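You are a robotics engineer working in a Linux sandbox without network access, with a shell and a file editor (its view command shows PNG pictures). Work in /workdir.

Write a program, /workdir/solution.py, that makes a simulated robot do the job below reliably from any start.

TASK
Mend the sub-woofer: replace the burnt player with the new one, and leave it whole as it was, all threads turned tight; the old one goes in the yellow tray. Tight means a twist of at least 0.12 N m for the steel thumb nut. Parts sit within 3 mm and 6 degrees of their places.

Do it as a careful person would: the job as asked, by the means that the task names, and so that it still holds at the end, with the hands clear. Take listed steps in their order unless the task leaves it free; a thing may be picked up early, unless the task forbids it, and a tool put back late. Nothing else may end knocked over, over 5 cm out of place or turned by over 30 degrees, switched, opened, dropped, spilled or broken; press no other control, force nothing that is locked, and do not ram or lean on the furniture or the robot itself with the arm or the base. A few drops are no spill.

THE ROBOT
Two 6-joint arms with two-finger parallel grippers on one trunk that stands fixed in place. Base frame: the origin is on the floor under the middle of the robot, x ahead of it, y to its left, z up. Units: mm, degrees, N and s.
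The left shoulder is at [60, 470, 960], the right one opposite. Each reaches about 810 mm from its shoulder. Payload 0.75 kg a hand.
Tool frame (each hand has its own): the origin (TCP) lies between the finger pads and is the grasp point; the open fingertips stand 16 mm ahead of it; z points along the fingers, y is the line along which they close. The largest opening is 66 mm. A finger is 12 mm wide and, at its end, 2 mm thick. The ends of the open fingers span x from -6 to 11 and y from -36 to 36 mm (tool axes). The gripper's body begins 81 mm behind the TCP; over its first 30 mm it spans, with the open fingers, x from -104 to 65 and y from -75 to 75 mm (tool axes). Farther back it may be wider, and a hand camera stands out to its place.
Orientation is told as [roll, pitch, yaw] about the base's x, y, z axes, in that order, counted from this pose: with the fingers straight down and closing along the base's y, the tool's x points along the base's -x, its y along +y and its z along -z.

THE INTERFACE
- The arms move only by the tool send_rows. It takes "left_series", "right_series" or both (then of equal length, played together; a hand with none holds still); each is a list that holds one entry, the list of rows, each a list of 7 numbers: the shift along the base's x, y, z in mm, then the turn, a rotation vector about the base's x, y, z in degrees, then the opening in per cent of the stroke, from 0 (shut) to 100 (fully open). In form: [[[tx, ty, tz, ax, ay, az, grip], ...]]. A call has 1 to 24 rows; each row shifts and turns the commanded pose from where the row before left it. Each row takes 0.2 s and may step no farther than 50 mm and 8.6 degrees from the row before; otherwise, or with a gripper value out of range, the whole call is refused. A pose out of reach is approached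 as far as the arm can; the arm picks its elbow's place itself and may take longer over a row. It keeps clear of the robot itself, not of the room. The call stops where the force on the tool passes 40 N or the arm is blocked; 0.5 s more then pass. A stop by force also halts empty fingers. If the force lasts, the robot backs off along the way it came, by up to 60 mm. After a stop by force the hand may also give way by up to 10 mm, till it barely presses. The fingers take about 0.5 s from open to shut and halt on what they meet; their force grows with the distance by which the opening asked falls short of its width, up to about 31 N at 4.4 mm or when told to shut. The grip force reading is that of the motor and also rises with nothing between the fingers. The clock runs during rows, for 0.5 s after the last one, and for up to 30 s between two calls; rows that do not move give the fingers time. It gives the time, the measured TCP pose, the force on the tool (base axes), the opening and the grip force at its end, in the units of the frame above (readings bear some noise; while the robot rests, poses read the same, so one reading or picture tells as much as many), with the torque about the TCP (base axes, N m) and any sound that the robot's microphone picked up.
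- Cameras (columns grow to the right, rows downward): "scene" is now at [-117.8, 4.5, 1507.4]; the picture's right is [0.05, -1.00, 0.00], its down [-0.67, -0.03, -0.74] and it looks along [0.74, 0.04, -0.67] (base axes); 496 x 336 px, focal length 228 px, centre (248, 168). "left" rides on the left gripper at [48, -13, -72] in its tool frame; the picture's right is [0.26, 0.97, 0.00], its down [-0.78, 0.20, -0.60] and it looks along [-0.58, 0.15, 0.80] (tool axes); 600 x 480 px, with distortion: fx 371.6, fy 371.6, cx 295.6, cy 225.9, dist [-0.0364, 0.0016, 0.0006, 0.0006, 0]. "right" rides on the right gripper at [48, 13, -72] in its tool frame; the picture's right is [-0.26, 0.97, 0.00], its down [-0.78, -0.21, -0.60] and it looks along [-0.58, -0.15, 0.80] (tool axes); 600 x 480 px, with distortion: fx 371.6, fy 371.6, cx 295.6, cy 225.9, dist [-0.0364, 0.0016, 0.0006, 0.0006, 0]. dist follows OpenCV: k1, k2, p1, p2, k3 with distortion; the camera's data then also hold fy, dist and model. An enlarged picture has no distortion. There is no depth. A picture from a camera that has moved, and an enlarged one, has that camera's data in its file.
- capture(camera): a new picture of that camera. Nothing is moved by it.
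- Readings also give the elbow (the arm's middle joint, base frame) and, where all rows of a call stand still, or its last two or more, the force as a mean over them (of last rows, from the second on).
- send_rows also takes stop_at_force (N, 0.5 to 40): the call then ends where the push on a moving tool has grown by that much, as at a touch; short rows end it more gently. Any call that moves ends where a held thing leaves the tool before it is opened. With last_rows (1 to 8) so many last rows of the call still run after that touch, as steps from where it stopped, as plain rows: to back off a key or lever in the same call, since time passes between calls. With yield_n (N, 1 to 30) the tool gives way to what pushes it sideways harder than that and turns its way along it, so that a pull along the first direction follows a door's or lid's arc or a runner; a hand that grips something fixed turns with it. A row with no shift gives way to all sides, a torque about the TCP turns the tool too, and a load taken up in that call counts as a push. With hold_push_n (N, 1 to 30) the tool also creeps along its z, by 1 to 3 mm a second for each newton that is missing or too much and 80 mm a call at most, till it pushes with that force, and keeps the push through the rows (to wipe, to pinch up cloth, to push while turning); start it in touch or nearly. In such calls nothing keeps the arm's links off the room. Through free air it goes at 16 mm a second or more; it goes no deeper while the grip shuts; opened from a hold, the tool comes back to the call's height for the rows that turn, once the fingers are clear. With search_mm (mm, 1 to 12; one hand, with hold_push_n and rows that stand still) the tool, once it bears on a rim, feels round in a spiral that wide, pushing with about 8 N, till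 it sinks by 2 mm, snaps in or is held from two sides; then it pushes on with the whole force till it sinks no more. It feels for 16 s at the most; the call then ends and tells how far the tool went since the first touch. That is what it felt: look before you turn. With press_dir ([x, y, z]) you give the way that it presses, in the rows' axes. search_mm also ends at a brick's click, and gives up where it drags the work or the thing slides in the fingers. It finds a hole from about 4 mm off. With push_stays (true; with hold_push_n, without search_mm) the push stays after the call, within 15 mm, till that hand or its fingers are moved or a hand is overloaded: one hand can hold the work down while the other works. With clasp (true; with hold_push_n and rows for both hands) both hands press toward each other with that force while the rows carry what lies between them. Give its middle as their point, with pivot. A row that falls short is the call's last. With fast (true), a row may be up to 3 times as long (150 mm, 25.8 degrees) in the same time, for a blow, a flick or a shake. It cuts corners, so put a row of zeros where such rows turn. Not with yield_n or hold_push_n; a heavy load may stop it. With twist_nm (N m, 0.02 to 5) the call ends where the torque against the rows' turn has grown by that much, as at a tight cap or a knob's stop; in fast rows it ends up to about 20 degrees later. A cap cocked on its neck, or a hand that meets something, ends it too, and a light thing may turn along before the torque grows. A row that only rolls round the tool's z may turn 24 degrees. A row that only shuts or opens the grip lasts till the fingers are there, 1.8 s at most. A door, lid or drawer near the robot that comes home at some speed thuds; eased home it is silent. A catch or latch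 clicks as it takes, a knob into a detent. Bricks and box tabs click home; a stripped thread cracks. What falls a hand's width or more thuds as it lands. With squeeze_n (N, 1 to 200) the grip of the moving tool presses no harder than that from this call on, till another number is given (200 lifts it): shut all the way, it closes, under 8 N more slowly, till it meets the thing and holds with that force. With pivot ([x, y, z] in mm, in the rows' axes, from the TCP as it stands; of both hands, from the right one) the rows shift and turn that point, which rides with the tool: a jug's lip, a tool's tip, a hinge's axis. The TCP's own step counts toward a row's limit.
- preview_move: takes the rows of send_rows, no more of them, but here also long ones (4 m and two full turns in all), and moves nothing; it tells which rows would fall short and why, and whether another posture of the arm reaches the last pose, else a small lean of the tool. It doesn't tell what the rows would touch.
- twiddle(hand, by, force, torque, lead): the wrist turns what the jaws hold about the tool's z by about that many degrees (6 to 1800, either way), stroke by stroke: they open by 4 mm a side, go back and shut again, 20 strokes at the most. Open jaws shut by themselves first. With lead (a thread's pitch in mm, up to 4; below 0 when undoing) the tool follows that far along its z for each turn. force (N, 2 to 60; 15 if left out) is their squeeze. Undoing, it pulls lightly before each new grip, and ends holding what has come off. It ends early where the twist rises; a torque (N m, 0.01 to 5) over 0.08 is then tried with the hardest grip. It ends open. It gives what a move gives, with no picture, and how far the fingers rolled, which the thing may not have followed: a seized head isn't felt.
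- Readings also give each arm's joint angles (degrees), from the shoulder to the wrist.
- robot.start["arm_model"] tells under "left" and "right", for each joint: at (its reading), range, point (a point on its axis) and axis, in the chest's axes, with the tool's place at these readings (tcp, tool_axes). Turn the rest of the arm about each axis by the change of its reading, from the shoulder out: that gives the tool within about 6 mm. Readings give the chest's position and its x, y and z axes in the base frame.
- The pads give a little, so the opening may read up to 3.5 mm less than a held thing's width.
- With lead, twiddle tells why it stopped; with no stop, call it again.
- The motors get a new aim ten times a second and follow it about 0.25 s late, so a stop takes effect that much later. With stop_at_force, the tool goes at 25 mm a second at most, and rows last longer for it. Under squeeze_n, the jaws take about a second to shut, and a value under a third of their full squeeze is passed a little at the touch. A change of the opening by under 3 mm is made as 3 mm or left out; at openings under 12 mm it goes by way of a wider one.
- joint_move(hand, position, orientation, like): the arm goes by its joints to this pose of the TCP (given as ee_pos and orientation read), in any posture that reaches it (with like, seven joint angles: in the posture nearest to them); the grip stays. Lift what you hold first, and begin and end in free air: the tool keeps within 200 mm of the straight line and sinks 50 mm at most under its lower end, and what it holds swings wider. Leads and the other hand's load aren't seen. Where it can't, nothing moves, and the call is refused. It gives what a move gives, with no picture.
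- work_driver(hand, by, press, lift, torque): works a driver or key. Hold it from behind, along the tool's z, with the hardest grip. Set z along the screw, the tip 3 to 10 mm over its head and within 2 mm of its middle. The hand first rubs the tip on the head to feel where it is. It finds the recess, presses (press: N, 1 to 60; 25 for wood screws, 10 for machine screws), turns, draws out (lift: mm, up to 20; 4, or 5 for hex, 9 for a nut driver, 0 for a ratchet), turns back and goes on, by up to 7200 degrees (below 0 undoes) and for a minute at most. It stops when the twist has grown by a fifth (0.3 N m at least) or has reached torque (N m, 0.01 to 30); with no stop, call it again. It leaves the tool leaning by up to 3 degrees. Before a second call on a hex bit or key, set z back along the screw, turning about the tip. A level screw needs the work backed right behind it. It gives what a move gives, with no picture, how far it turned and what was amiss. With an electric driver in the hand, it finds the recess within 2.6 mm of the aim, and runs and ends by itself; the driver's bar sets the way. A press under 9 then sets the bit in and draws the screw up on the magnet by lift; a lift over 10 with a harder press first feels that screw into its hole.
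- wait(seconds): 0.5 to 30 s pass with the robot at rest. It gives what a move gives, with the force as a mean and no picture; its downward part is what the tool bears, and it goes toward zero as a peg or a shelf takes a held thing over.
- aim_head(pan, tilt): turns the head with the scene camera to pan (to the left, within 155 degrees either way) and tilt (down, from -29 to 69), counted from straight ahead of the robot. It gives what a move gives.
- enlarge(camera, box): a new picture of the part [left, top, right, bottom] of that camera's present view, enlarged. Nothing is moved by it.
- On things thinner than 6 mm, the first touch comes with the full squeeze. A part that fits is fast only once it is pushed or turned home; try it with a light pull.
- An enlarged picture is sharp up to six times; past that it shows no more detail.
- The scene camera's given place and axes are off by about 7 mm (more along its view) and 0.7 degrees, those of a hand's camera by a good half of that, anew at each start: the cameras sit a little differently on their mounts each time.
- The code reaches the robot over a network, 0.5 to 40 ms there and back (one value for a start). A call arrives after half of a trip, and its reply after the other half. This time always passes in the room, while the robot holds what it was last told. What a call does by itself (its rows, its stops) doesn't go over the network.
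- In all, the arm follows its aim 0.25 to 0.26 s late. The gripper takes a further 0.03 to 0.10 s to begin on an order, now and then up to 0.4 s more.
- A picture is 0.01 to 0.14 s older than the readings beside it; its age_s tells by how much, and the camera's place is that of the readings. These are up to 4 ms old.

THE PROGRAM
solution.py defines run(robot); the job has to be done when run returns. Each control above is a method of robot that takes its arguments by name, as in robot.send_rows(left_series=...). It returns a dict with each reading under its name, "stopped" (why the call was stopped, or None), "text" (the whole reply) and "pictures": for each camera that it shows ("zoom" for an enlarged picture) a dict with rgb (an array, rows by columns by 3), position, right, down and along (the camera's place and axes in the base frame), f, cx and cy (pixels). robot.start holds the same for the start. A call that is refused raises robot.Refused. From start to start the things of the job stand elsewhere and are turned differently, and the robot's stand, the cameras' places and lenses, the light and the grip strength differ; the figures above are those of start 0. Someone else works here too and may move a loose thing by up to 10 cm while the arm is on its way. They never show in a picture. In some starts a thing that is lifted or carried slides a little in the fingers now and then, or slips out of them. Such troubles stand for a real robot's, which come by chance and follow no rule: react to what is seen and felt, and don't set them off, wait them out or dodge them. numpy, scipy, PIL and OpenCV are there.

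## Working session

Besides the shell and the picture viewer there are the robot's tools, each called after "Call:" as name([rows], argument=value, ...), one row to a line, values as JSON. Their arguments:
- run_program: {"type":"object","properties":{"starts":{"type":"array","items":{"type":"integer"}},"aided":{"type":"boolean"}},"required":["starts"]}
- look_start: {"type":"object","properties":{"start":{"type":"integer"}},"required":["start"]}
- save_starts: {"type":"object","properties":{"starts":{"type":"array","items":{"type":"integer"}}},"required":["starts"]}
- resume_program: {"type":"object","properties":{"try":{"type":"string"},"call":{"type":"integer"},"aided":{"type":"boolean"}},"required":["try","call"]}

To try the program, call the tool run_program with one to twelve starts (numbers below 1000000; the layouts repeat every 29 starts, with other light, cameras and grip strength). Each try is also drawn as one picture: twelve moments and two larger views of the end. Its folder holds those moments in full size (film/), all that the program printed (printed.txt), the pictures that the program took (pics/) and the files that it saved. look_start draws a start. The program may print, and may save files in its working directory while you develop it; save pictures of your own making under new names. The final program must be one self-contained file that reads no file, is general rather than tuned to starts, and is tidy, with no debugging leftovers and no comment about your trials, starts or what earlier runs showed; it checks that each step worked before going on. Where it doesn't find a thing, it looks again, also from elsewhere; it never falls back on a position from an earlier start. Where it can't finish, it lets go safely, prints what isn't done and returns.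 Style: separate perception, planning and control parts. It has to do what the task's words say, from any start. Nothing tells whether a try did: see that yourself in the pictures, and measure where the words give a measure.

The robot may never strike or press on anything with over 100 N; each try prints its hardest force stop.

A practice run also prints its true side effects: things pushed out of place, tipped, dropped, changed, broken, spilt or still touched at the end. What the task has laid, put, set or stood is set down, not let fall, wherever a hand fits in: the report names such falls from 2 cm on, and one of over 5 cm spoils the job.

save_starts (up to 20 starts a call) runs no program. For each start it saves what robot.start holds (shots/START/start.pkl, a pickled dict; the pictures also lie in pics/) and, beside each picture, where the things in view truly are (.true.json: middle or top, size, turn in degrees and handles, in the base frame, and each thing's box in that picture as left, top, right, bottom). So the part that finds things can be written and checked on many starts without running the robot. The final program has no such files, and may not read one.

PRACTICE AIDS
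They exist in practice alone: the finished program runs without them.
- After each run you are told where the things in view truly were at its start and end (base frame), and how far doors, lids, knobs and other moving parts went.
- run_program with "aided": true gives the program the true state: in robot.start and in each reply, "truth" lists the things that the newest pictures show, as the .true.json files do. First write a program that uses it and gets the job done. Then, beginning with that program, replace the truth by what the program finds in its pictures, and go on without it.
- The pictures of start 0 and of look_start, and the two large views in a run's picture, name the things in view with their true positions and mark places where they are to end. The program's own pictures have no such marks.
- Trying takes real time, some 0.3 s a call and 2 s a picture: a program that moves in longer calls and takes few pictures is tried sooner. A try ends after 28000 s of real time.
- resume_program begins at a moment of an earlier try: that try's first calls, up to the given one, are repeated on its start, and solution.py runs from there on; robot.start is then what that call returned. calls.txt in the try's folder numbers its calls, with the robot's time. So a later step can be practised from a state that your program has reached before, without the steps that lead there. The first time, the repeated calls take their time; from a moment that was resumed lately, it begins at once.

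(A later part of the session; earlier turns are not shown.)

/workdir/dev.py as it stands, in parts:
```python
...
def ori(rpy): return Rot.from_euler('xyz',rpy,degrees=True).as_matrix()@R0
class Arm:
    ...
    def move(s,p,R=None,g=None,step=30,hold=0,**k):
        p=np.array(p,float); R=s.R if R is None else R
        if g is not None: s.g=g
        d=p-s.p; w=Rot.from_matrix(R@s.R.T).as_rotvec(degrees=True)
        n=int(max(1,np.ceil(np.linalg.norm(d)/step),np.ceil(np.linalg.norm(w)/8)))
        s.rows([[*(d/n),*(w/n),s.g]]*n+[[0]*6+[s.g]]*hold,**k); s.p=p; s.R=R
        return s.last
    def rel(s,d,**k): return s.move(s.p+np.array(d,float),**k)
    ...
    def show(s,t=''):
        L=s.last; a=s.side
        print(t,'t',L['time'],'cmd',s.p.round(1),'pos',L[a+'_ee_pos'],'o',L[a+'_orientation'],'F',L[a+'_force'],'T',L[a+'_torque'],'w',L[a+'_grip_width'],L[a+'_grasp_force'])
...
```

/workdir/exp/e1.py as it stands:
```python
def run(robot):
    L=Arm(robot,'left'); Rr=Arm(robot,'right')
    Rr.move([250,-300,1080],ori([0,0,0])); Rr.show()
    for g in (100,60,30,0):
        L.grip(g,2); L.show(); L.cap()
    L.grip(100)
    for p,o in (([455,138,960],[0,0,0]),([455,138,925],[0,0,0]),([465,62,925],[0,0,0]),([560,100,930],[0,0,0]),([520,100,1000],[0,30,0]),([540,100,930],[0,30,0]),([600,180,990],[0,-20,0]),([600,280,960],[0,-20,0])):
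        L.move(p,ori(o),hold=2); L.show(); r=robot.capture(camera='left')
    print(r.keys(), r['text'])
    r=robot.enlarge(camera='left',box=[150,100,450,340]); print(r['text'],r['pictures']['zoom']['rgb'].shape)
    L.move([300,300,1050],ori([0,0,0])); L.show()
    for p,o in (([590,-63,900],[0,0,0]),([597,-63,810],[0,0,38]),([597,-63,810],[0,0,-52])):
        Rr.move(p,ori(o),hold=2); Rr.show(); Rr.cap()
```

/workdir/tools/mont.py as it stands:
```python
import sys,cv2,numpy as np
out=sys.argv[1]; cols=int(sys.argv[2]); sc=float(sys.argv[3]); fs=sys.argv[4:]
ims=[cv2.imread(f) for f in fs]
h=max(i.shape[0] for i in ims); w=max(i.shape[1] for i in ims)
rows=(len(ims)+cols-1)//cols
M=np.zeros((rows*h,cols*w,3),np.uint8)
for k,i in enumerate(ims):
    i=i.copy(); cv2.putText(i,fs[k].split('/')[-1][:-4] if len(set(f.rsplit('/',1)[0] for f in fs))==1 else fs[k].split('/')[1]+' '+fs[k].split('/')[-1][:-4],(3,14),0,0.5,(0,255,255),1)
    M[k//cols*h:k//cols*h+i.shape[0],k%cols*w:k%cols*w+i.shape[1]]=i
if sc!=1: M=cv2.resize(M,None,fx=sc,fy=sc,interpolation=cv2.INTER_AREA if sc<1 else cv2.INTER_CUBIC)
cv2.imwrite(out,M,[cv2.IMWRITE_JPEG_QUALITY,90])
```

```bash
cd /workdir; mkdir -p exp; tail -n +2 solution.py > exp/e1.py; cat dev.py exp/e1.py > solution.py
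```

```text
(no output)
```

Call:
run_program(starts=[0], aided=true)

```text
start 0: the program ran to its end; ended at 32 s after 34 calls; force stops 1, the hardest at 40 N; side effects: none; picture: runs/006_start0/film.png
truly, at the start (base frame, mm): new player middle [597.0, -63.0, 756.0], turned 128.0 degrees; sub-woofer face panel middle [495.0, 100.0, 870.0], turned -90.0 degrees; black control knob middle [419.0, 138.0, 890.0], turned -90.0 degrees; black control knob middle [455.0, 138.0, 890.0], turned -90.0 degrees; black control knob middle [491.0, 138.0, 890.0], turned -90.0 degrees; burnt player middle [465.0, 62.0, 866.0], turned -90.0 degrees; yellow tray top [383.0, -103.0, 744.0], turned 105.0 degrees; small sub-woofer middle [495.0, 100.0, 817.0], turned -90.0 degrees; yellow tray middle [383.0, -103.0, 751.0], turned 105.0 degrees
truly, at the end (base frame, mm): new player middle [597.0, -63.0, 756.0], turned 128.0 degrees; sub-woofer face panel middle [518.0, 112.0, 870.0], turned -98.0 degrees; burnt player middle [483.0, 79.0, 866.0], turned -98.0 degrees; yellow tray top [383.0, -103.0, 744.0], turned 105.0 degrees; yellow tray middle [383.0, -103.0, 751.0], turned 105.0 degrees; small sub-woofer middle [518.0, 112.0, 817.0], turned -98.0 degrees; sub-woofer leaflet middle [759.0, 217.0, 873.0], turned -98.0 degrees
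 t 2.0 cmd [ 250. -300. 1080.] pos [251.4, -296.7, 1084.3] o [0.4, -0.3, -0.1] F [3.7, 4.1, 2.0] T [0.11, -0.18, -0.01] w 65.9 0.1
 t 2.9 cmd [ 311.2  168.2 1056.8] pos [311.0, 168.2, 1056.8] o [0.6, 0.5, -0.2] F [0.3, -0.3, 0.0] T [-0.01, 0.01, 0.02] w 65.9 0.0
 t 4.1 cmd [ 311.2  168.2 1056.8] pos [311.2, 168.3, 1056.8] o [0.5, 0.5, -0.3] F [-0.8, 0.8, -0.4] T [0.0, -0.04, 0.0] w 40.0 0.1
 t 5.3 cmd [ 311.2  168.2 1056.8] pos [311.5, 167.9, 1056.7] o [0.5, 0.3, -0.3] F [4.0, -3.0, 1.4] T [0.08, 0.18, 0.0] w 19.8 0.0
 t 6.5 cmd [ 311.2  168.2 1056.8] pos [310.9, 168.6, 1056.8] o [0.7, 0.5, -0.3] F [-2.0, 3.0, -2.6] T [-0.15, -0.1, 0.01] w 0.0 24.7
 t 9.8 cmd [455. 138. 960.] pos [453.2, 140.8, 957.9] o [0.0, 0.4, 0.0] F [-7.7, 6.4, -1.1] T [0.1, 0.08, -0.03] w 65.6 0.1
 t 11.2 cmd [455. 138. 925.] pos [455.0, 139.3, 928.2] o [-0.5, -0.1, 0.0] F [0.3, -0.1, 2.9] T [0.1, 0.11, 0.02] w 65.6 0.0
 t 12.8 cmd [465.  62. 925.] pos [463.4, 63.2, 923.4] o [-0.2, 0.2, -0.3] F [-10.8, 11.3, -2.1] T [-0.16, -0.11, -0.03] w 65.6 0.0
 t 13.8 cmd [560. 100. 930.] pos [487.4, 76.1, 914.0] o [0.6, 1.0, 0.3] F [4.5, -3.2, -0.2] T [0.14, 0.12, 0.02] w 65.6 0.1
 t 14.6 cmd [ 520.  100. 1000.] pos [486.2, 75.2, 908.3] o [0.9, 1.4, 0.2] F [9.9, -8.9, -1.9] T [0.16, 0.14, -0.02] w 65.6 0.0
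STOP stopped in row 5 (left hand): the force on the tool passed its limit at 40 N (the readings are from after the stop); the commanded pose is now the measured one
 t 16.0 cmd [540. 100. 930.] pos [496.5, 68.4, 900.6] o [-1.4, -1.1, 0.8] F [6.9, -6.0, 2.1] T [-0.11, -0.14, -0.07] w 65.6 0.0
 t 18.4 cmd [600. 180. 990.] pos [556.4, 149.4, 951.1] o [-0.9, -49.8, 0.0] F [7.8, -7.2, -1.9] T [0.06, 0.08, 0.11] w 65.6 0.0
 t 20.2 cmd [600. 280. 960.] pos [554.8, 248.7, 924.9] o [-1.5, -50.0, 0.5] F [7.1, -5.1, -2.9] T [0.1, 0.06, 0.2] w 65.6 0.1
dict_keys(['stopped', 'text', 'taken', 'truth', 'pictures']) taken
1.97 times; it has an f, cx and cy of its own (479, 600, 3)
 t 23.0 cmd [ 300.  300. 1050.] pos [257.3, 267.2, 1030.2] o [-1.7, -31.5, 0.5] F [1.8, -5.4, 1.0] T [-0.09, -0.1, -0.11] w 65.6 0.1
 t 26.2 cmd [590. -63. 900.] pos [515.5, -112.1, 939.8] o [0.4, -0.3, -0.1] F [-6.8, -4.3, -0.7] T [0.04, -0.1, -0.03] w 65.9 0.1
 t 28.2 cmd [597. -63. 810.] pos [519.4, -113.5, 842.7] o [0.7, 0.8, 37.8] F [6.6, 4.4, 0.0] T [-0.11, 0.07, -0.01] w 65.9 0.0
 t 31.6 cmd [597. -63. 810.] pos [520.4, -115.9, 840.8] o [-1.0, -0.5, -52.0] F [-3.2, -1.4, -0.6] T [0.0, 0.01, 0.04] w 65.9 0.0
```

```bash
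cd /workdir; ls runs/006_start0/pics/*.png | tr '\n' ' '; cd runs/006_start0/pics; F=($(ls *left.png)); cd /workdir; P=runs/006_start0/pics; python3 tools/mont.py view/a.jpg 3 0.9 $P/${F[1]} $P/${F[3]} $P/${F[4]} $P/${F[5]} $P/${F[6]} $P/${F[7]}
```

```text
runs/006_start0/pics/000_left.png runs/006_start0/pics/000_right.png runs/006_start0/pics/000_scene.png runs/006_start0/pics/003_left.png runs/006_start0/pics/005_left.png runs/006_start0/pics/008_left.png runs/006_start0/pics/010_left.png runs/006_start0/pics/013_left.png runs/006_start0/pics/016_left.png runs/006_start0/pics/018_left.png runs/006_start0/pics/020_left.png runs/006_start0/pics/022_left.png runs/006_start0/pics/024_left.png runs/006_start0/pics/027_left.png runs/006_start0/pics/029_left.png runs/006_start0/pics/030_zoom.png runs/006_start0/pics/034_right.png runs/006_start0/pics/036_right.png runs/006_start0/pics/039_right.png 
```

View /workdir/view/a.jpg

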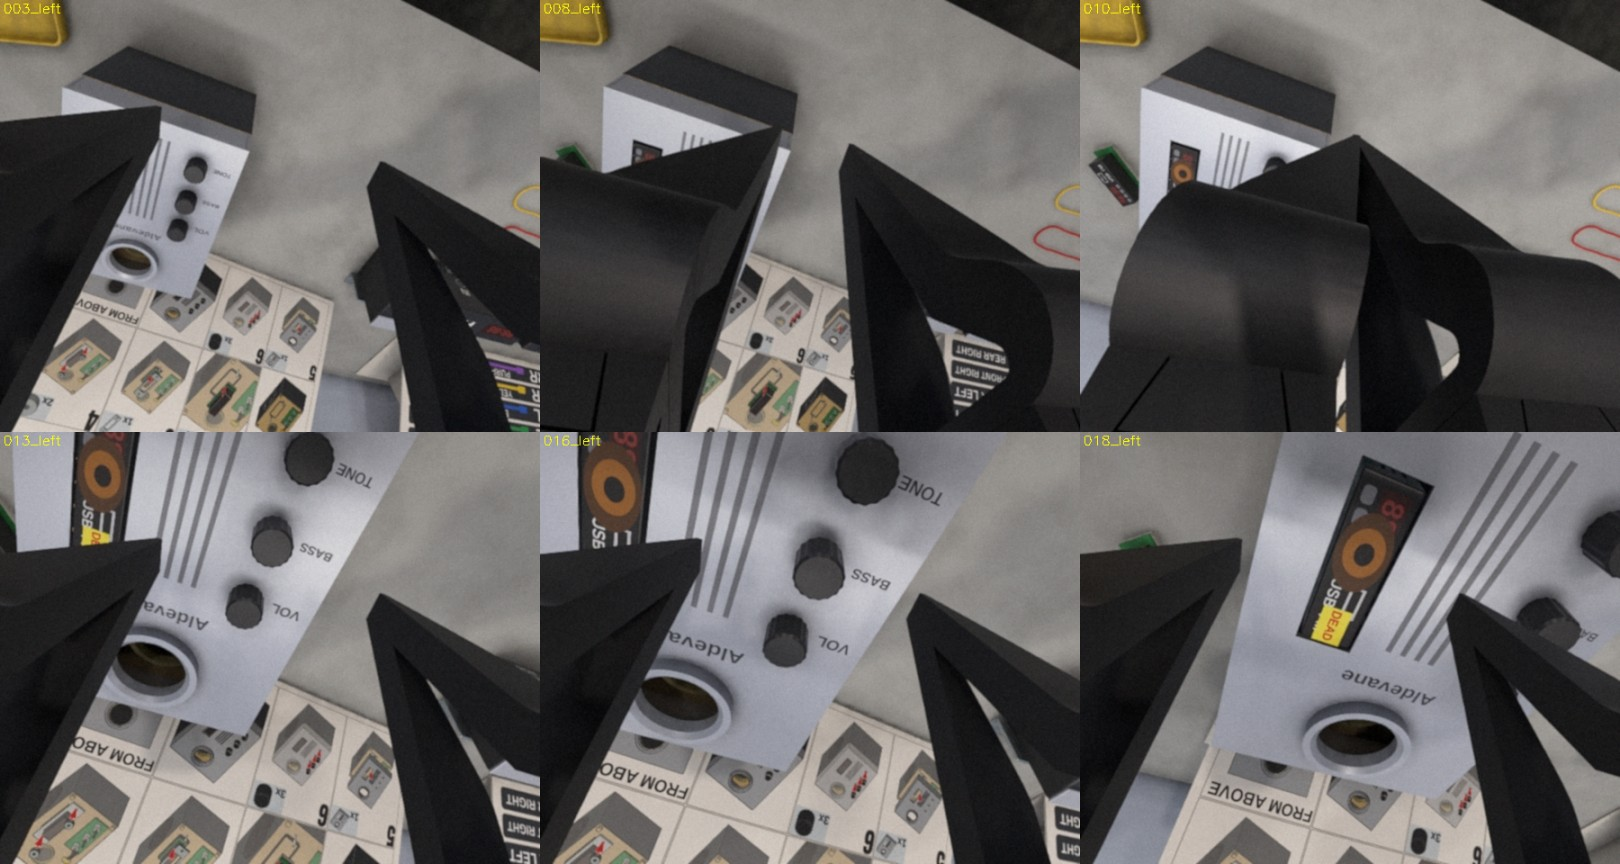

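```bash
cd /workdir
cat >> dev.py <<'E'
SH={'left':np.array([60,470,960.]),'right':np.array([60,-470,960.])}
def reach(side,p,R): return np.linalg.norm(np.array(p)-199.7*R[:,2]-SH[side])
def lean(side,p,yaw,deg):
    d=np.array(p,float)-SH[side]; d[2]=0; d/=np.linalg.norm(d)
    return Rot.from_rotvec(np.radians(deg)*np.cross(d,[0,0,1.])).as_matrix()@ori([0,0,yaw])
LOG=[]
def rec(A,tag='',cam=None,box=None):
    cam=cam or A.side
    if box is None: r=A.r.capture(camera=cam); pic=r['pictures'][cam]
    else: r=A.r.enlarge(camera=cam,box=[int(b) for b in box]); pic=r['pictures']['zoom']
    LOG.append(dict(tag=tag,side=A.side,cam=cam,pic=pic,cmd=(A.p.copy(),A.R.copy()),truth=r.get('truth'),read={k:v for k,v in A.last.items() if k not in('pictures','text','truth')}))
    return pic
def dump(): pickle.dump(LOG,open('log.pkl','wb'))
E
cat > exp/e2.py <<'E'
def run(robot):
    L=Arm(robot,'left'); Rr=Arm(robot,'right')
    B=np.array([t for t in robot.start['truth'] if t['name']=='sub-woofer face panel'][0]['centre']); B[2]=882
    Rr.move([230,-330,1080],ori([0,0,0])); L.move([230,380,1080],ori([0,0,0]))
    robot.aim_head(pan=float(np.degrees(np.arctan2(B[1],B[0]+170))),tilt=47)
    pic=rec(L,'scene','scene')
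    d=B-pic['position']; u=pic['cx']+pic['f']*(d@pic['right'])/(d@pic['along']); v=pic['cy']+pic['f']*(d@pic['down'])/(d@pic['along'])
    rec(L,'sz','scene',[u-41,v-26,u+41,v+30])
    rng=np.random.default_rng(1)
    for A,sg in ((L,1),(Rr,-1)):
        n=0
        while n<(22 if sg>0 else 12):
            yaw=rng.uniform(-110,30)*sg; ln=rng.uniform(0,25)
            R=lean(A.side,B,yaw,ln)
            al=R@np.array([-0.45,0.15*sg,0.88]); al/=np.linalg.norm(al)
            c=B+[rng.uniform(-20,40),rng.uniform(-20,20),0]-al*rng.uniform(170,330)
            p=c-R@np.array([48,-13*sg,-72])
            if reach(A.side,p,R)>590 or p[2]<945: continue
            n+=1
            A.move(p,R,hold=3); rec(A,'cal')
        # small back-and-forth moves
        for d in ([8,0,0],[-8,0,0],[-8,0,0],[8,0,0],[0,8,0],[0,-8,0],[0,-8,0],[0,8,0]):
            if sg>0: A.rel(d,hold=2); A.show(); rec(A,'small')
        A.move([230,350*sg,1080],ori([0,0,0]))
    # the right camera looks at the left gripper
    Rr.move([300,-70,1060],lean('right',[60,0,0],90,60))
    for yaw,g in ((0,30),(-90,30),(-90,100),(-90,0)):
        L.move([290,70,1060],ori([0,0,yaw]),g=g,hold=3); rec(L,'grip','right')
    dump()
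E
cat dev.py exp/e2.py > solution.py
```

```text
(no output)
```

Call:
run_program(starts=[12,5], aided=true)

```text
start 12: the program ran to its end; ended at 115 s after 100 calls; force stops 0; side effects: none; picture: runs/007_start12/film.png
truly, at the start (base frame, mm): new player middle [308.0, 212.0, 756.0], turned 142.0 degrees; clamp frame middle [365.0, 12.0, 861.0], turned -90.0 degrees; sub-woofer face panel middle [395.0, 50.0, 870.0], turned -90.0 degrees; black control knob middle [319.0, 88.0, 890.0], turned -90.0 degrees; black control knob middle [355.0, 88.0, 890.0], turned -90.0 degrees; black control knob middle [391.0, 88.0, 890.0], turned -90.0 degrees; burnt player middle [365.0, 12.0, 866.0], turned -90.0 degrees; yellow tray top [373.0, -155.0, 744.0], turned -142.0 degrees; yellow tray middle [373.0, -155.0, 751.0], turned -142.0 degrees; small sub-woofer middle [395.0, 50.0, 817.0], turned -90.0 degrees
truly, at the end (base frame, mm): new player middle [308.0, 212.0, 756.0], turned 142.0 degrees; clamp frame middle [365.0, 12.0, 861.0], turned -90.0 degrees; sub-woofer face panel middle [395.0, 50.0, 870.0], turned -90.0 degrees; black control knob middle [319.0, 88.0, 890.0], turned -90.0 degrees; black control knob middle [355.0, 88.0, 890.0], turned -90.0 degrees; black control knob middle [391.0, 88.0, 890.0], turned -90.0 degrees; burnt player middle [365.0, 12.0, 866.0], turned -90.0 degrees; yellow tray top [373.0, -155.0, 744.0], turned -142.0 degrees; small sub-woofer middle [395.0, 50.0, 817.0], turned -90.0 degrees; yellow tray middle [373.0, -155.0, 751.0], turned -142.0 degrees
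 t 58.0 cmd [341.5 121.5 979.3] pos [338.4, 124.8, 974.3] o [1.3, -12.5, -62.6] F [-2.2, 4.2, -2.8] T [-0.09, -0.16, -0.01] w 66.1 0.1
 t 59.1 cmd [333.5 121.5 979.3] pos [332.6, 124.3, 971.6] o [1.1, -12.0, -62.4] F [6.0, -6.6, 0.2] T [0.11, 0.14, 0.01] w 66.1 0.1
 t 60.2 cmd [325.5 121.5 979.3] pos [324.9, 124.3, 971.4] o [1.0, -11.9, -62.3] F [5.8, -7.1, 1.0] T [0.1, 0.17, 0.01] w 66.1 0.2
 t 61.3 cmd [333.5 121.5 979.3] pos [329.1, 125.6, 973.7] o [1.2, -12.3, -62.5] F [-2.9, 2.5, -2.7] T [-0.12, -0.11, -0.02] w 66.1 0.1
 t 62.4 cmd [333.5 129.5 979.3] pos [331.6, 131.3, 971.8] o [1.2, -11.9, -62.5] F [5.1, -6.6, 0.4] T [0.2, 0.08, -0.06] w 66.1 0.2
 t 63.5 cmd [333.5 121.5 979.3] pos [331.3, 126.4, 976.3] o [1.2, -12.7, -62.4] F [-3.8, 5.4, -2.1] T [-0.12, -0.06, -0.03] w 66.1 0.1
 t 64.7 cmd [333.5 113.5 979.3] pos [331.4, 117.5, 976.8] o [1.2, -12.9, -62.3] F [-3.6, 5.2, -1.9] T [-0.22, -0.05, 0.0] w 66.1 0.0
 t 65.8 cmd [333.5 121.5 979.3] pos [331.4, 122.0, 972.6] o [1.2, -12.2, -62.5] F [5.3, -6.7, 0.8] T [0.13, 0.09, -0.01] w 66.1 0.1

start 5: the program ran to its end; ended at 113 s after 100 calls; force stops 0; side effects: none; picture: runs/007_start5/film.png
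truly, at the start (base frame, mm): new player middle [528.0, -114.0, 756.0], turned 152.0 degrees; clamp frame middle [415.0, 12.0, 861.0], turned -90.0 degrees; sub-woofer face panel middle [445.0, 50.0, 870.0], turned -90.0 degrees; black control knob middle [369.0, 88.0, 890.0], turned -90.0 degrees; black control knob middle [405.0, 88.0, 890.0], turned -90.0 degrees; black control knob middle [441.0, 88.0, 890.0], turned -90.0 degrees; burnt player middle [415.0, 12.0, 866.0], turned -90.0 degrees; yellow tray top [383.0, -112.0, 744.0], turned -4.0 degrees; small sub-woofer middle [445.0, 50.0, 817.0], turned -90.0 degrees; yellow tray middle [383.0, -112.0, 751.0], turned -4.0 degrees
truly, at the end (base frame, mm): new player middle [528.0, -114.0, 756.0], turned 152.0 degrees; clamp frame middle [415.0, 12.0, 861.0], turned -90.0 degrees; sub-woofer face panel middle [445.0, 50.0, 870.0], turned -90.0 degrees; black control knob middle [369.0, 88.0, 890.0], turned -90.0 degrees; black control knob middle [405.0, 88.0, 890.0], turned -90.0 degrees; black control knob middle [441.0, 88.0, 890.0], turned -90.0 degrees; burnt player middle [415.0, 12.0, 866.0], turned -90.0 degrees; yellow tray top [383.0, -112.0, 744.0], turned -4.0 degrees; small sub-woofer middle [445.0, 50.0, 817.0], turned -90.0 degrees; yellow tray middle [383.0, -112.0, 751.0], turned -4.0 degrees
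 t 57.9 cmd [ 394.9  132.3 1055.2] pos [394.1, 132.9, 1057.4] o [-0.7, -1.4, -74.2] F [-7.9, 8.2, -5.5] T [-0.13, -0.18, 0.01] w 66.0 0.0
 t 59.1 cmd [ 386.9  132.3 1055.2] pos [389.1, 131.6, 1049.9] o [-1.2, -0.5, -74.3] F [8.7, -9.3, 4.5] T [0.18, 0.13, -0.04] w 66.0 0.1
 t 60.3 cmd [ 378.9  132.3 1055.2] pos [381.2, 132.4, 1047.9] o [-1.3, -0.4, -74.3] F [9.4, -10.6, 3.8] T [0.2, 0.16, -0.04] w 66.0 0.0
 t 61.4 cmd [ 386.9  132.3 1055.2] pos [385.9, 133.4, 1054.8] o [-0.9, -1.2, -74.2] F [-5.7, 6.3, -5.0] T [-0.16, -0.19, 0.04] w 66.0 0.0
 t 62.6 cmd [ 386.9  140.3 1055.2] pos [387.4, 138.7, 1049.3] o [-1.3, -0.4, -74.2] F [9.1, -9.5, 3.6] T [0.2, 0.17, 0.05] w 66.0 0.1
 t 63.8 cmd [ 386.9  132.3 1055.2] pos [386.3, 134.3, 1055.9] o [-0.8, -1.2, -74.3] F [-6.6, 7.0, -4.6] T [-0.15, -0.18, -0.05] w 66.0 0.1
 t 64.9 cmd [ 386.9  124.3 1055.2] pos [386.6, 126.0, 1057.5] o [-0.7, -1.4, -74.2] F [-6.7, 7.9, -5.1] T [-0.16, -0.13, -0.03] w 66.0 0.0
 t 66.1 cmd [ 386.9  132.3 1055.2] pos [387.3, 129.8, 1049.7] o [-1.2, -0.6, -74.2] F [8.4, -9.6, 4.6] T [0.2, 0.16, 0.01] w 66.0 0.0
```

```bash
cd /workdir; ls runs runs/*start12
```

```text
runs:
002_start1
004_start0
005_start0
006_start0
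007_start12
007_start5

runs/007_start12:
calls.txt
film
film.png
log.pkl
pics
printed.txt
solution.py
```

```bash
cd /workdir; cat > tools/u.py <<'E'
import numpy as np, cv2, pickle
def load(run): return pickle.load(open(f'/workdir/runs/{run}/log.pkl','rb'))
def mont(ims,cols,out='/workdir/view/a.jpg',sc=1,labels=None):
    h=max(i.shape[0] for i in ims); w=max(i.shape[1] for i in ims)
    rows=(len(ims)+cols-1)//cols
    M=np.zeros((rows*h,cols*w,3),np.uint8)
    for k,i in enumerate(ims):
        i=np.ascontiguousarray(i if i.ndim==3 else np.dstack([i]*3)).astype(np.uint8).copy()
        cv2.putText(i,str(labels[k] if labels else k),(3,int(14/min(sc,1))),0,0.5/min(sc,1),(255,255,0),1 if sc>0.6 else 2)
        M[k//cols*h:k//cols*h+i.shape[0],k%cols*w:k%cols*w+i.shape[1]]=i
    if sc!=1: M=cv2.resize(M,None,fx=sc,fy=sc,interpolation=cv2.INTER_AREA if sc<1 else cv2.INTER_CUBIC)
    cv2.imwrite(out,M[:,:,::-1],[cv2.IMWRITE_JPEG_QUALITY,90])
def gam(i,g=0.6): return (255*(i/255.)**g).astype(np.uint8)
E
python3 -c "
import sys; sys.path.insert(0,'tools')
from u import *
L=load('007_start12')
mont([L[1]['pic']['rgb'],L[3]['pic']['rgb']]+[gam(l['pic']['rgb']) for l in L if l['tag']=='grip'],3,sc=0.85)
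"
```

```text
(no output)
```

View /workdir/view/a.jpg

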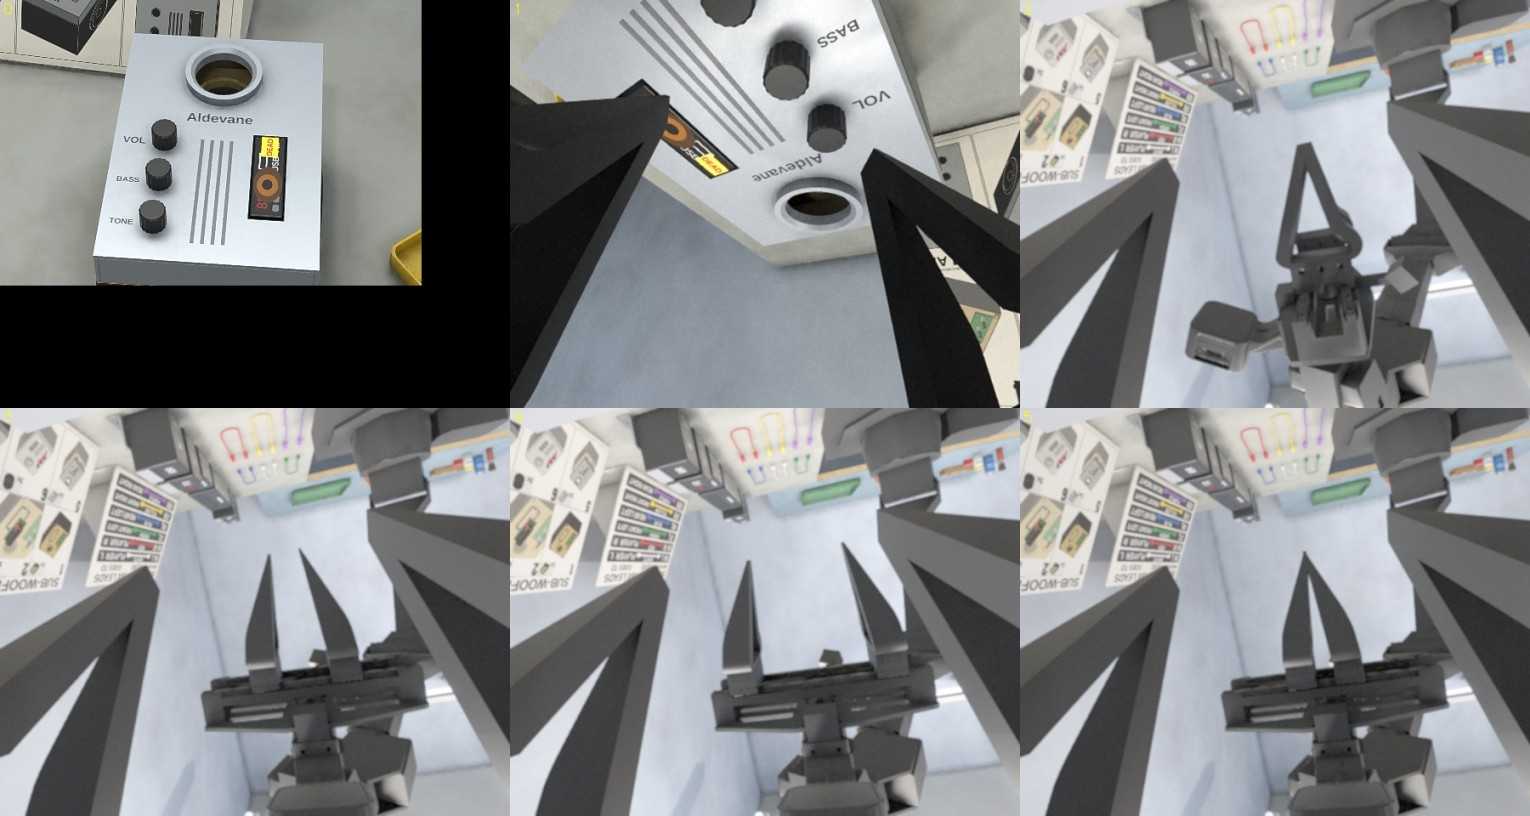

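```bash
cd /workdir; cat > /tmp/r.py <<'E'
import sys; sys.path.insert(0,'tools')
from u import *
from scipy.ndimage import map_coordinates as mc
L=load('007_start12'); pic=L[1]['pic']; im=pic['rgb']; g=cv2.GaussianBlur(im.mean(2),(0,0),0.7)
c=np.array([[134,34],[323,43],[321,270],[94,256]])/0.85
lines=[]
for i in range(4):
    a,b=c[i],c[(i+1)%4]; t=(b-a)/np.linalg.norm(b-a); n=np.array([-t[1],t[0]])
    pts=[]
    ch=cv2.GaussianBlur(im[...,2].astype(float),(0,0),0.7)
    for s in np.linspace(.05,.95,60):
        p=a+(b-a)*s; o=np.arange(-3,3.01,.1); v=mc(ch,[p[1]+o*n[1],p[0]+o*n[0]],order=3); k=np.argmax(np.abs(np.gradient(v))); pts.append(p+o[k]*n)
    vx,vy,x0,y0=cv2.fitLine(np.float32(pts),cv2.DIST_HUBER,0.3,.01,.01).ravel(); lines.append(np.cross([x0,y0,1],[x0+vx,y0+vy,1]))
c=np.array([np.cross(lines[i-1],lines[i]) for i in range(4)]); c=c[:,:2]/c[:,2:]; print(c)
W=np.array([[105,75],[105,-75],[-105,-75],[-105,75.]])
K=np.array([[pic['f'],0,pic['cx']],[0,pic['f'],pic['cy']],[0,0,1]])
ok,r,t=cv2.solvePnP(np.c_[W+[395,50],[882]*4],c,K,None); R=cv2.Rodrigues(r)[0]; print((-R.T@t).ravel(),pic['position'],R,pic['along'])
S=5
H=cv2.getPerspectiveTransform(np.float32(c),np.float32(np.c_[(W[:,0]+110)*S,(80-W[:,1])*S]))
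o=cv2.warpPerspective(im,H,(220*S,160*S),flags=cv2.INTER_CUBIC)
gg=o.mean(2)
from scipy.signal import find_peaks
def pk(v,f):
    d=np.gradient(v); i,_=find_peaks(np.abs(d),height=2.5); print([(round(f(k),1),int(d[k])) for k in i])
pk(gg[:,(110-65)*S:(110-55)*S].mean(1),lambda k:80-k/S)
pk(gg[:,(110-8)*S:(110-2)*S].mean(1),lambda k:80-k/S)
for y in (9.5,2.5,-4.5,-11.5,-38,0): print(y); pk(gg[int((80-y)*S)-2:int((80-y)*S)+3].mean(0),lambda k:k/S-110)
for x in range(-100,101,10): cv2.line(o,((x+110)*S,0),((x+110)*S,10),(255,0,0)); cv2.putText(o,str(x),((x+110)*S-10,22),0,.4,(255,0,0))
for y in range(-70,71,10): cv2.line(o,(0,(80-y)*S),(10,(80-y)*S),(255,0,0)); cv2.putText(o,str(y),(12,(80-y)*S+4),0,.4,(255,0,0))
mont([o],1)
E
python3 /tmp/r.py | sed 's/np.float64//g'
```

```text
[[156.30975914  38.35784643]
 [379.87740869  50.56493118]
 [375.33349015 317.84441968]
 [108.57923853 300.37788189]]
[-123.07317289   10.24629827 1508.04416131] [-122.     7.5 1500.3] [[ 0.08039789 -0.99675425 -0.00414055]
 [-0.72985484 -0.05603972 -0.68130131]
 [ 0.67885794  0.05779719 -0.73199138]] [ 0.6797  0.0602 -0.731 ]
[((75.8), -6), ((75.0), 38), ((74.2), -6), ((48.6), -17), ((47.0), -6), ((44.2), -2), ((35.6), 3), ((32.6), 6), ((32.0), -3), ((30.8), 20), ((30.2), -5), ((12.8), 6), ((12.0), -31), ((11.2), 4), ((10.4), -5), ((9.6), 28), ((8.6), -4), ((5.8), 6), ((5.0), -32), ((4.2), 5), ((3.4), -5), ((2.6), 30), ((1.6), -5), ((-1.2), 6), ((-2.0), -34), ((-2.8), 5), ((-3.6), -5), ((-4.4), 30), ((-5.4), -4), ((-8.2), 6), ((-9.0), -33), ((-9.8), 5), ((-10.6), -5), ((-11.4), 31), ((-12.4), -4), ((-24.6), 8), ((-25.6), -61), ((-26.8), 11), ((-27.8), 8), ((-31.2), 2), ((-38.4), -3), ((-41.2), -2), ((-42.0), 9), ((-46.4), -14), ((-47.2), 4), ((-48.2), -10), ((-49.2), -10), ((-50.4), 56), ((-51.4),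 -12), ((-74.2), 11), ((-75.0), -76), ((-76.2), 28), ((-76.8), -7)]
[((75.8), -2), ((75.0), 17), ((74.0), -2), ((68.0), -5), ((67.2), -18), ((66.4), 17), ((65.6), -5), ((65.2), -5), ((64.0), 12), ((62.6), -22), ((61.4), 18), ((58.4), -18), ((57.2), 21), ((56.0), -29), ((55.2), 27), ((54.2), -3), ((53.2), -2), ((52.2), 4), ((48.0), 5), ((47.2), -32), ((46.2), -8), ((45.0), -4), ((44.2), 4), ((43.2), -2), ((31.0), -2), ((29.6), 19), ((25.6), 2), ((12.8), 4), ((12.0), -26), ((11.2), 4), ((10.4), -4), ((9.4), 26), ((8.6), -5), ((6.0), 5), ((5.0), -25), ((4.2), 3), ((3.4), -5), ((2.6), 26), ((1.6), -4), ((-1.0), 3), ((-2.0), -24), ((-2.8), 4), ((-3.6), -3), ((-4.6), 25), ((-5.4), -6), ((-8.2), 6), ((-9.0), -29), ((-9.8), 5), ((-10.6), -6), ((-11.4), 29), ((-12.2), -4), ((-24.8), 14), ((-25.6), -60), ((-26.8), 14), ((-27.8), 6), ((-30.8), -9), ((-31.8), 39), ((-33.0), -4), ((-35.2), 3), ((-35.8), -20), ((-36.6), 11), ((-37.6), -15), ((-38.4), 14), ((-39.0), -13), ((-40.0), 18), ((-40.8), -3), ((-43.2), 4), ((-44.4), -26), ((-45.6), 2), ((-48.2), -7), ((-49.2), -15), ((-50.4), 62), ((-51.2), -14), ((-74.2), 9), ((-75.0), -33), ((-75.6), 3)]
9.5
[((-108.2), -3), ((-107.4), 15), ((-106.6), -16), ((-105.0), 35), ((-103.8), -3), ((-90.0), -20), ((-87.2), 3), ((-86.4), -4), ((-85.6), 3), ((-84.2), 3), ((-83.8), 3), ((-82.6), -8), ((-81.4), 5), ((-80.2), -3), ((-79.4), 3), ((-77.4), 3), ((-76.0), -9), ((-75.2), 5), ((-74.0), -3), ((-73.2), 3), ((-69.8), -9), ((-68.8), 5), ((-67.6), -6), ((-66.8), 6), ((-64.8), 3), ((-63.6), -2), ((-62.8), -4), ((-61.8), 4), ((-61.2), -5), ((-60.2), 5), ((-58.6), 3), ((-57.2), -2), ((-56.2), -3), ((-54.6), -4), ((-53.8), 5), ((-52.2), 4), ((-50.6), -3), ((-49.6), -4), ((-48.6), 3), ((-47.2), -3), ((-46.4), 4), ((-45.0), 3), ((-44.0), -2), ((-43.0), -3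), ((-42.0), 2), ((-41.4), 3), ((-40.6), -4), ((-39.8), 3), ((-38.2), 2), ((-37.2), -4), ((-36.4), -2), ((-35.2), 2), ((-33.0), 3), ((-30.8), 3), ((-29.8), -6), ((-28.4), 2), ((-27.8), 3), ((-27.0), -3), ((-26.2), 3), ((-24.0), 3), ((-22.8), -6), ((-21.4), 4), ((-20.0), -3), ((-19.2), 2), ((-15.4), -7), ((-14.4), 4), ((-13.0), -3), ((-12.2), 3), ((-10.2), 3), ((-8.4), -7), ((-7.4), 4), ((-6.0), -4), ((-5.0), 4), ((-3.2), 3), ((-1.4), -3), ((0.4), 13), ((1.4), -4), ((16.6), 10), ((17.4), -39), ((18.4), 33), ((20.6), 3), ((21.8), -20), ((23.2), 18), ((24.2), -6), ((30.0), -2), ((32.4), -4), ((33.4), 4), ((34.6), -14), ((36.0), 2), ((40.2), -5), ((41.4), 24), ((42.8), -4), ((45.2), 9), ((46.6), -37), ((48.4), 5), ((59.4), -4), ((78.8), 6), ((85.4), -5), ((86.6), 19), ((87.8), 3), ((93.0), 6), ((97.6), -3), ((104.0), 4), ((105.0), -27), ((106.2), 6), ((108.8), 5)]
2.5
[((-107.6), 9), ((-106.8), -10), ((-105.0), 34), ((-104.0), -3), ((-90.8), 4), ((-90.0), -32), ((-89.2), 13), ((-88.0), -5), ((-87.2), 3), ((-85.4), 3), ((-84.2), -3), ((-83.4), -4), ((-81.8), 3), ((-81.0), -4), ((-80.2), 3), ((-78.4), 3), ((-77.0), -9), ((-76.0), 5), ((-74.8), -6), ((-74.0), 5), ((-72.0), 3), ((-71.0), -3), ((-69.8), -6), ((-69.0), 5), ((-67.8), -3), ((-66.8), 3), ((-65.4), 3), ((-62.8), -3), ((-61.4), 3), ((-60.6), -3), ((-59.8), 3), ((-58.2), 2), ((-57.8), 3), ((-56.6), -3), ((-55.6), -4), ((-54.6), 3), ((-54.2), 3), ((-53.4), -3), ((-52.6), 3), ((-50.4), 2), ((-49.4), -3), ((-48.4), -3), ((-47.2), 2), ((-46.8), 3), ((-46.0), -3), ((-45.2), 3), ((-43.6), 2), ((-43.0), 2), ((-41.6), -8), ((-40.6), 4), ((-39.4), -5), ((-38.4), 5), ((-36.2), 3), ((-35.4), -3), ((-34.0), -5), ((-33.2), 4), ((-31.8), -3), ((-31.0), 4), ((-28.8), 2), ((-27.6), -2), ((-26.6), -3), ((-25.4), 2), ((-25.0), 3), ((-24.2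), -3), ((-23.4), 2), ((-21.6), 3), ((-19.8), -2), ((-19.0), -3), ((-17.2), 2), ((-16.4), -3), ((-15.6), 3), ((-13.2), 3), ((-12.2), -3), ((-11.2), -3), ((-10.0), 2), ((-9.6), 2), ((-8.6), -3), ((-7.8), 3), ((-6.0), 3), ((-3.8), -7), ((-2.8), 3), ((-1.4), -4), ((0.2), 16), ((1.2), -5), ((16.4), 12), ((17.2), -42), ((18.8), 29), ((19.8), -42), ((20.6), 19), ((22.0), -24), ((23.0), 39), ((24.0), -12), ((29.4), -4), ((30.0), -3), ((32.2), 7), ((33.2), -23), ((34.2), 6), ((39.0), -10), ((40.0), 33), ((41.0), -5), ((43.2), 12), ((44.4), -37), ((46.0), 5), ((52.2), 5), ((59.0), 3), ((62.0), -4), ((72.4), -4), ((79.4), -3), ((80.8), 9), ((86.8), -2), ((88.6), 23), ((89.8), -7), ((99.0), -3)]
-4.5
[((-107.6), 7), ((-106.8), -7), ((-105.8), -11), ((-105.0), 56), ((-104.0), -3), ((-91.0), 4), ((-90.2), -19), ((-88.8), 3), ((-87.4), 2), ((-86.8), 2), ((-85.8), -3), ((-84.8), -4), ((-83.8), 2), ((-83.4), 2), ((-82.6), -4), ((-81.8), 3), ((-80.4), 3), ((-78.8), -5), ((-78.0), -4), ((-77.0), 5), ((-75.6), -6), ((-74.8), 4), ((-72.4), 3), ((-71.2), -3), ((-70.2), -4), ((-68.8), 3), ((-67.8), -3), ((-67.2), 2), ((-65.4), 3), ((-64.2), 2), ((-63.0), -9), ((-62.0), 5), ((-60.0), -3), ((-59.2), 3), ((-57.2), 3), ((-56.0), -2), ((-55.2), -3), ((-53.8), 3), ((-52.8), -3), ((-51.8), 3), ((-49.2), 3), ((-48.0), -2), ((-47.2), -3), ((-46.0), 2), ((-45.6), 2), ((-44.6), -3), ((-43.8), 3), ((-40.6), -3), ((-39.6), -4), ((-38.6), 4), ((-37.2), -4), ((-36.4), 4), ((-33.6), 2), ((-32.4), -2), ((-31.4), -3), ((-29.8), 2), ((-29.0), -3), ((-28.2), 2), ((-26.4), 2), ((-25.2), 3), ((-23.8), -7), ((-22.6), 4), ((-20.4), -3), ((-19.6), 3), ((-16.2), -2), ((-15.4), -3), ((-13.6), 2), ((-12.8), -3), ((-11.8), 2), ((-7.6), -2), ((-6.8), -3), ((-5.4), 2), ((-4.0), -2), ((-3.2), 3), ((0.0), 9), ((19.0), -5), ((20.0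), -12), ((20.6), -12), ((21.6), -10), ((22.8), 36), ((23.8), -9), ((29.6), -5), ((30.8), -3), ((33.6), -10), ((34.6), 5), ((39.4), -9), ((40.4), 35), ((41.4), -9), ((43.8), 13), ((45.0), -38), ((46.6), 6), ((52.6), 7), ((58.8), 3), ((62.2), -5), ((72.2), -6), ((80.6), 8), ((82.0), -2), ((82.8), 6), ((84.0), -6), ((88.2), 20), ((89.4), -5), ((93.0), -2), ((94.2), 6), ((98.6), -2)]
-11.5
[((-107.4), 2), ((-105.8), -12), ((-105.0), 57), ((-91.2), 4), ((-90.2), -19), ((-89.4), 4), ((-89.0), 4), ((-88.0), -3), ((-87.0), -4), ((-85.0), 2), ((-84.2), -4), ((-83.4), 3), ((-80.8), 2), ((-79.6), -3), ((-78.8), -4), ((-77.6), 3), ((-76.4), -4), ((-75.6), 3), ((-73.0), 2), ((-71.0), -4), ((-70.0), 3), ((-69.0), 2), ((-68.0), -4), ((-67.2), 4), ((-65.6), 3), ((-64.6), 2), ((-62.4), -4), ((-61.0), 3), ((-60.2), -4), ((-59.2), 3), ((-56.6), 2), ((-55.4), -2), ((-54.6), -4), ((-53.6), 2), ((-52.4), 2), ((-51.6), -3), ((-50.6), 4), ((-49.0), 2), ((-48.0), 2), ((-46.8), -3), ((-46.0), -4), ((-44.2), 2), ((-43.4), -3), ((-42.4), 3), ((-38.4), -4), ((-37.8), -5), ((-36.6), 4), ((-35.2), 2), ((-34.4), -4), ((-33.6), 3), ((-30.8), 2), ((-29.6), -2), ((-28.6), -3), ((-27.4), 2), ((-26.0), -5), ((-25.2), 3), ((-22.4), 3), ((-21.4), -4), ((-20.8), 3), ((-20.0), -8), ((-19.0), 5), ((-17.0), -3), ((-16.0), 3), ((-14.4), 2), ((-13.0), 2), ((-11.8), -2), ((-10.8), -3), ((-8.2), -4), ((-7.2), 3), ((-6.8), 2), ((-4.4), 2), ((-3.4), -3), ((-2.8), 2), ((-1.8), -7), ((-0.8), 3), ((0.4), 12), ((1.4), -3), ((16.6), 6), ((17.4), -27), ((18.4), 29), ((19.4), -5), ((32.4), -3), ((35.2), -9), ((36.8), 4), ((41.8), -3), ((42.8), 31), ((43.8), -10), ((46.0), 3), ((46.8), 5), ((48.0), -37), ((49.2), -4), ((50.4), 7), ((56.2), 4), ((60.2), -3), ((72.4), -6), ((78.0), 17), ((79.0), -4), ((84.2), -4), ((85.4), 19),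 ((86.4), -3), ((91.6), 10), ((96.4), -2), ((103.8), 5), ((104.8), -15), ((106.0), 5)]
-38
[((-107.6), 6), ((-106.8), -6), ((-105.8), -11), ((-105.0), 56), ((-104.0), -4), ((-68.4), 6), ((-67.4), -59), ((-65.8), 3), ((-64.4), 21), ((-63.0), -17), ((-62.4), 4), ((-57.4), 8), ((-54.0), -3), ((-53.2), -6), ((-52.2), 5), ((-48.0), -2), ((-47.2), 10), ((-43.0), 3), ((-41.6), -14), ((-40.4), 5), ((-34.0), -3), ((-32.6), 16), ((-31.4), -5), ((-27.8), -13), ((-27.0), 3), ((-21.2), -6), ((-13.4), -11), ((-12.4), 46), ((-11.0), -34), ((-10.0), 32), ((-8.6), -22), ((-7.6), 10), ((-6.8), -9), ((-6.0), 4), ((-3.8), 19), ((-2.8), -16), ((-1.4), 8), ((-0.6), -7), ((0.0), 24), ((1.0), -35), ((1.8), 32), ((3.4), -27), ((4.8), 24), ((6.0), -35), ((7.4), 61), ((8.4), -17), ((104.0), 3), ((105.0), -16), ((106.2), 5)]
0
[((-107.4), 11), ((-106.4), -12), ((-105.2), 39), ((-103.8), -3), ((20.2), -5), ((21.2), -8), ((22.2), -16), ((23.4), 31), ((24.2), -10), ((29.4), -5), ((30.4), -4), ((33.2), -12), ((34.2), 4), ((39.2), -11), ((40.2), 39), ((41.2), -12), ((43.4), 15), ((44.6), -46), ((46.2), 3), ((53.0), 5), ((59.2), 4), ((62.6), -3), ((72.4), -4), ((81.0), 9), ((88.8), 24), ((90.0), -7), ((99.0), -2)]
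```

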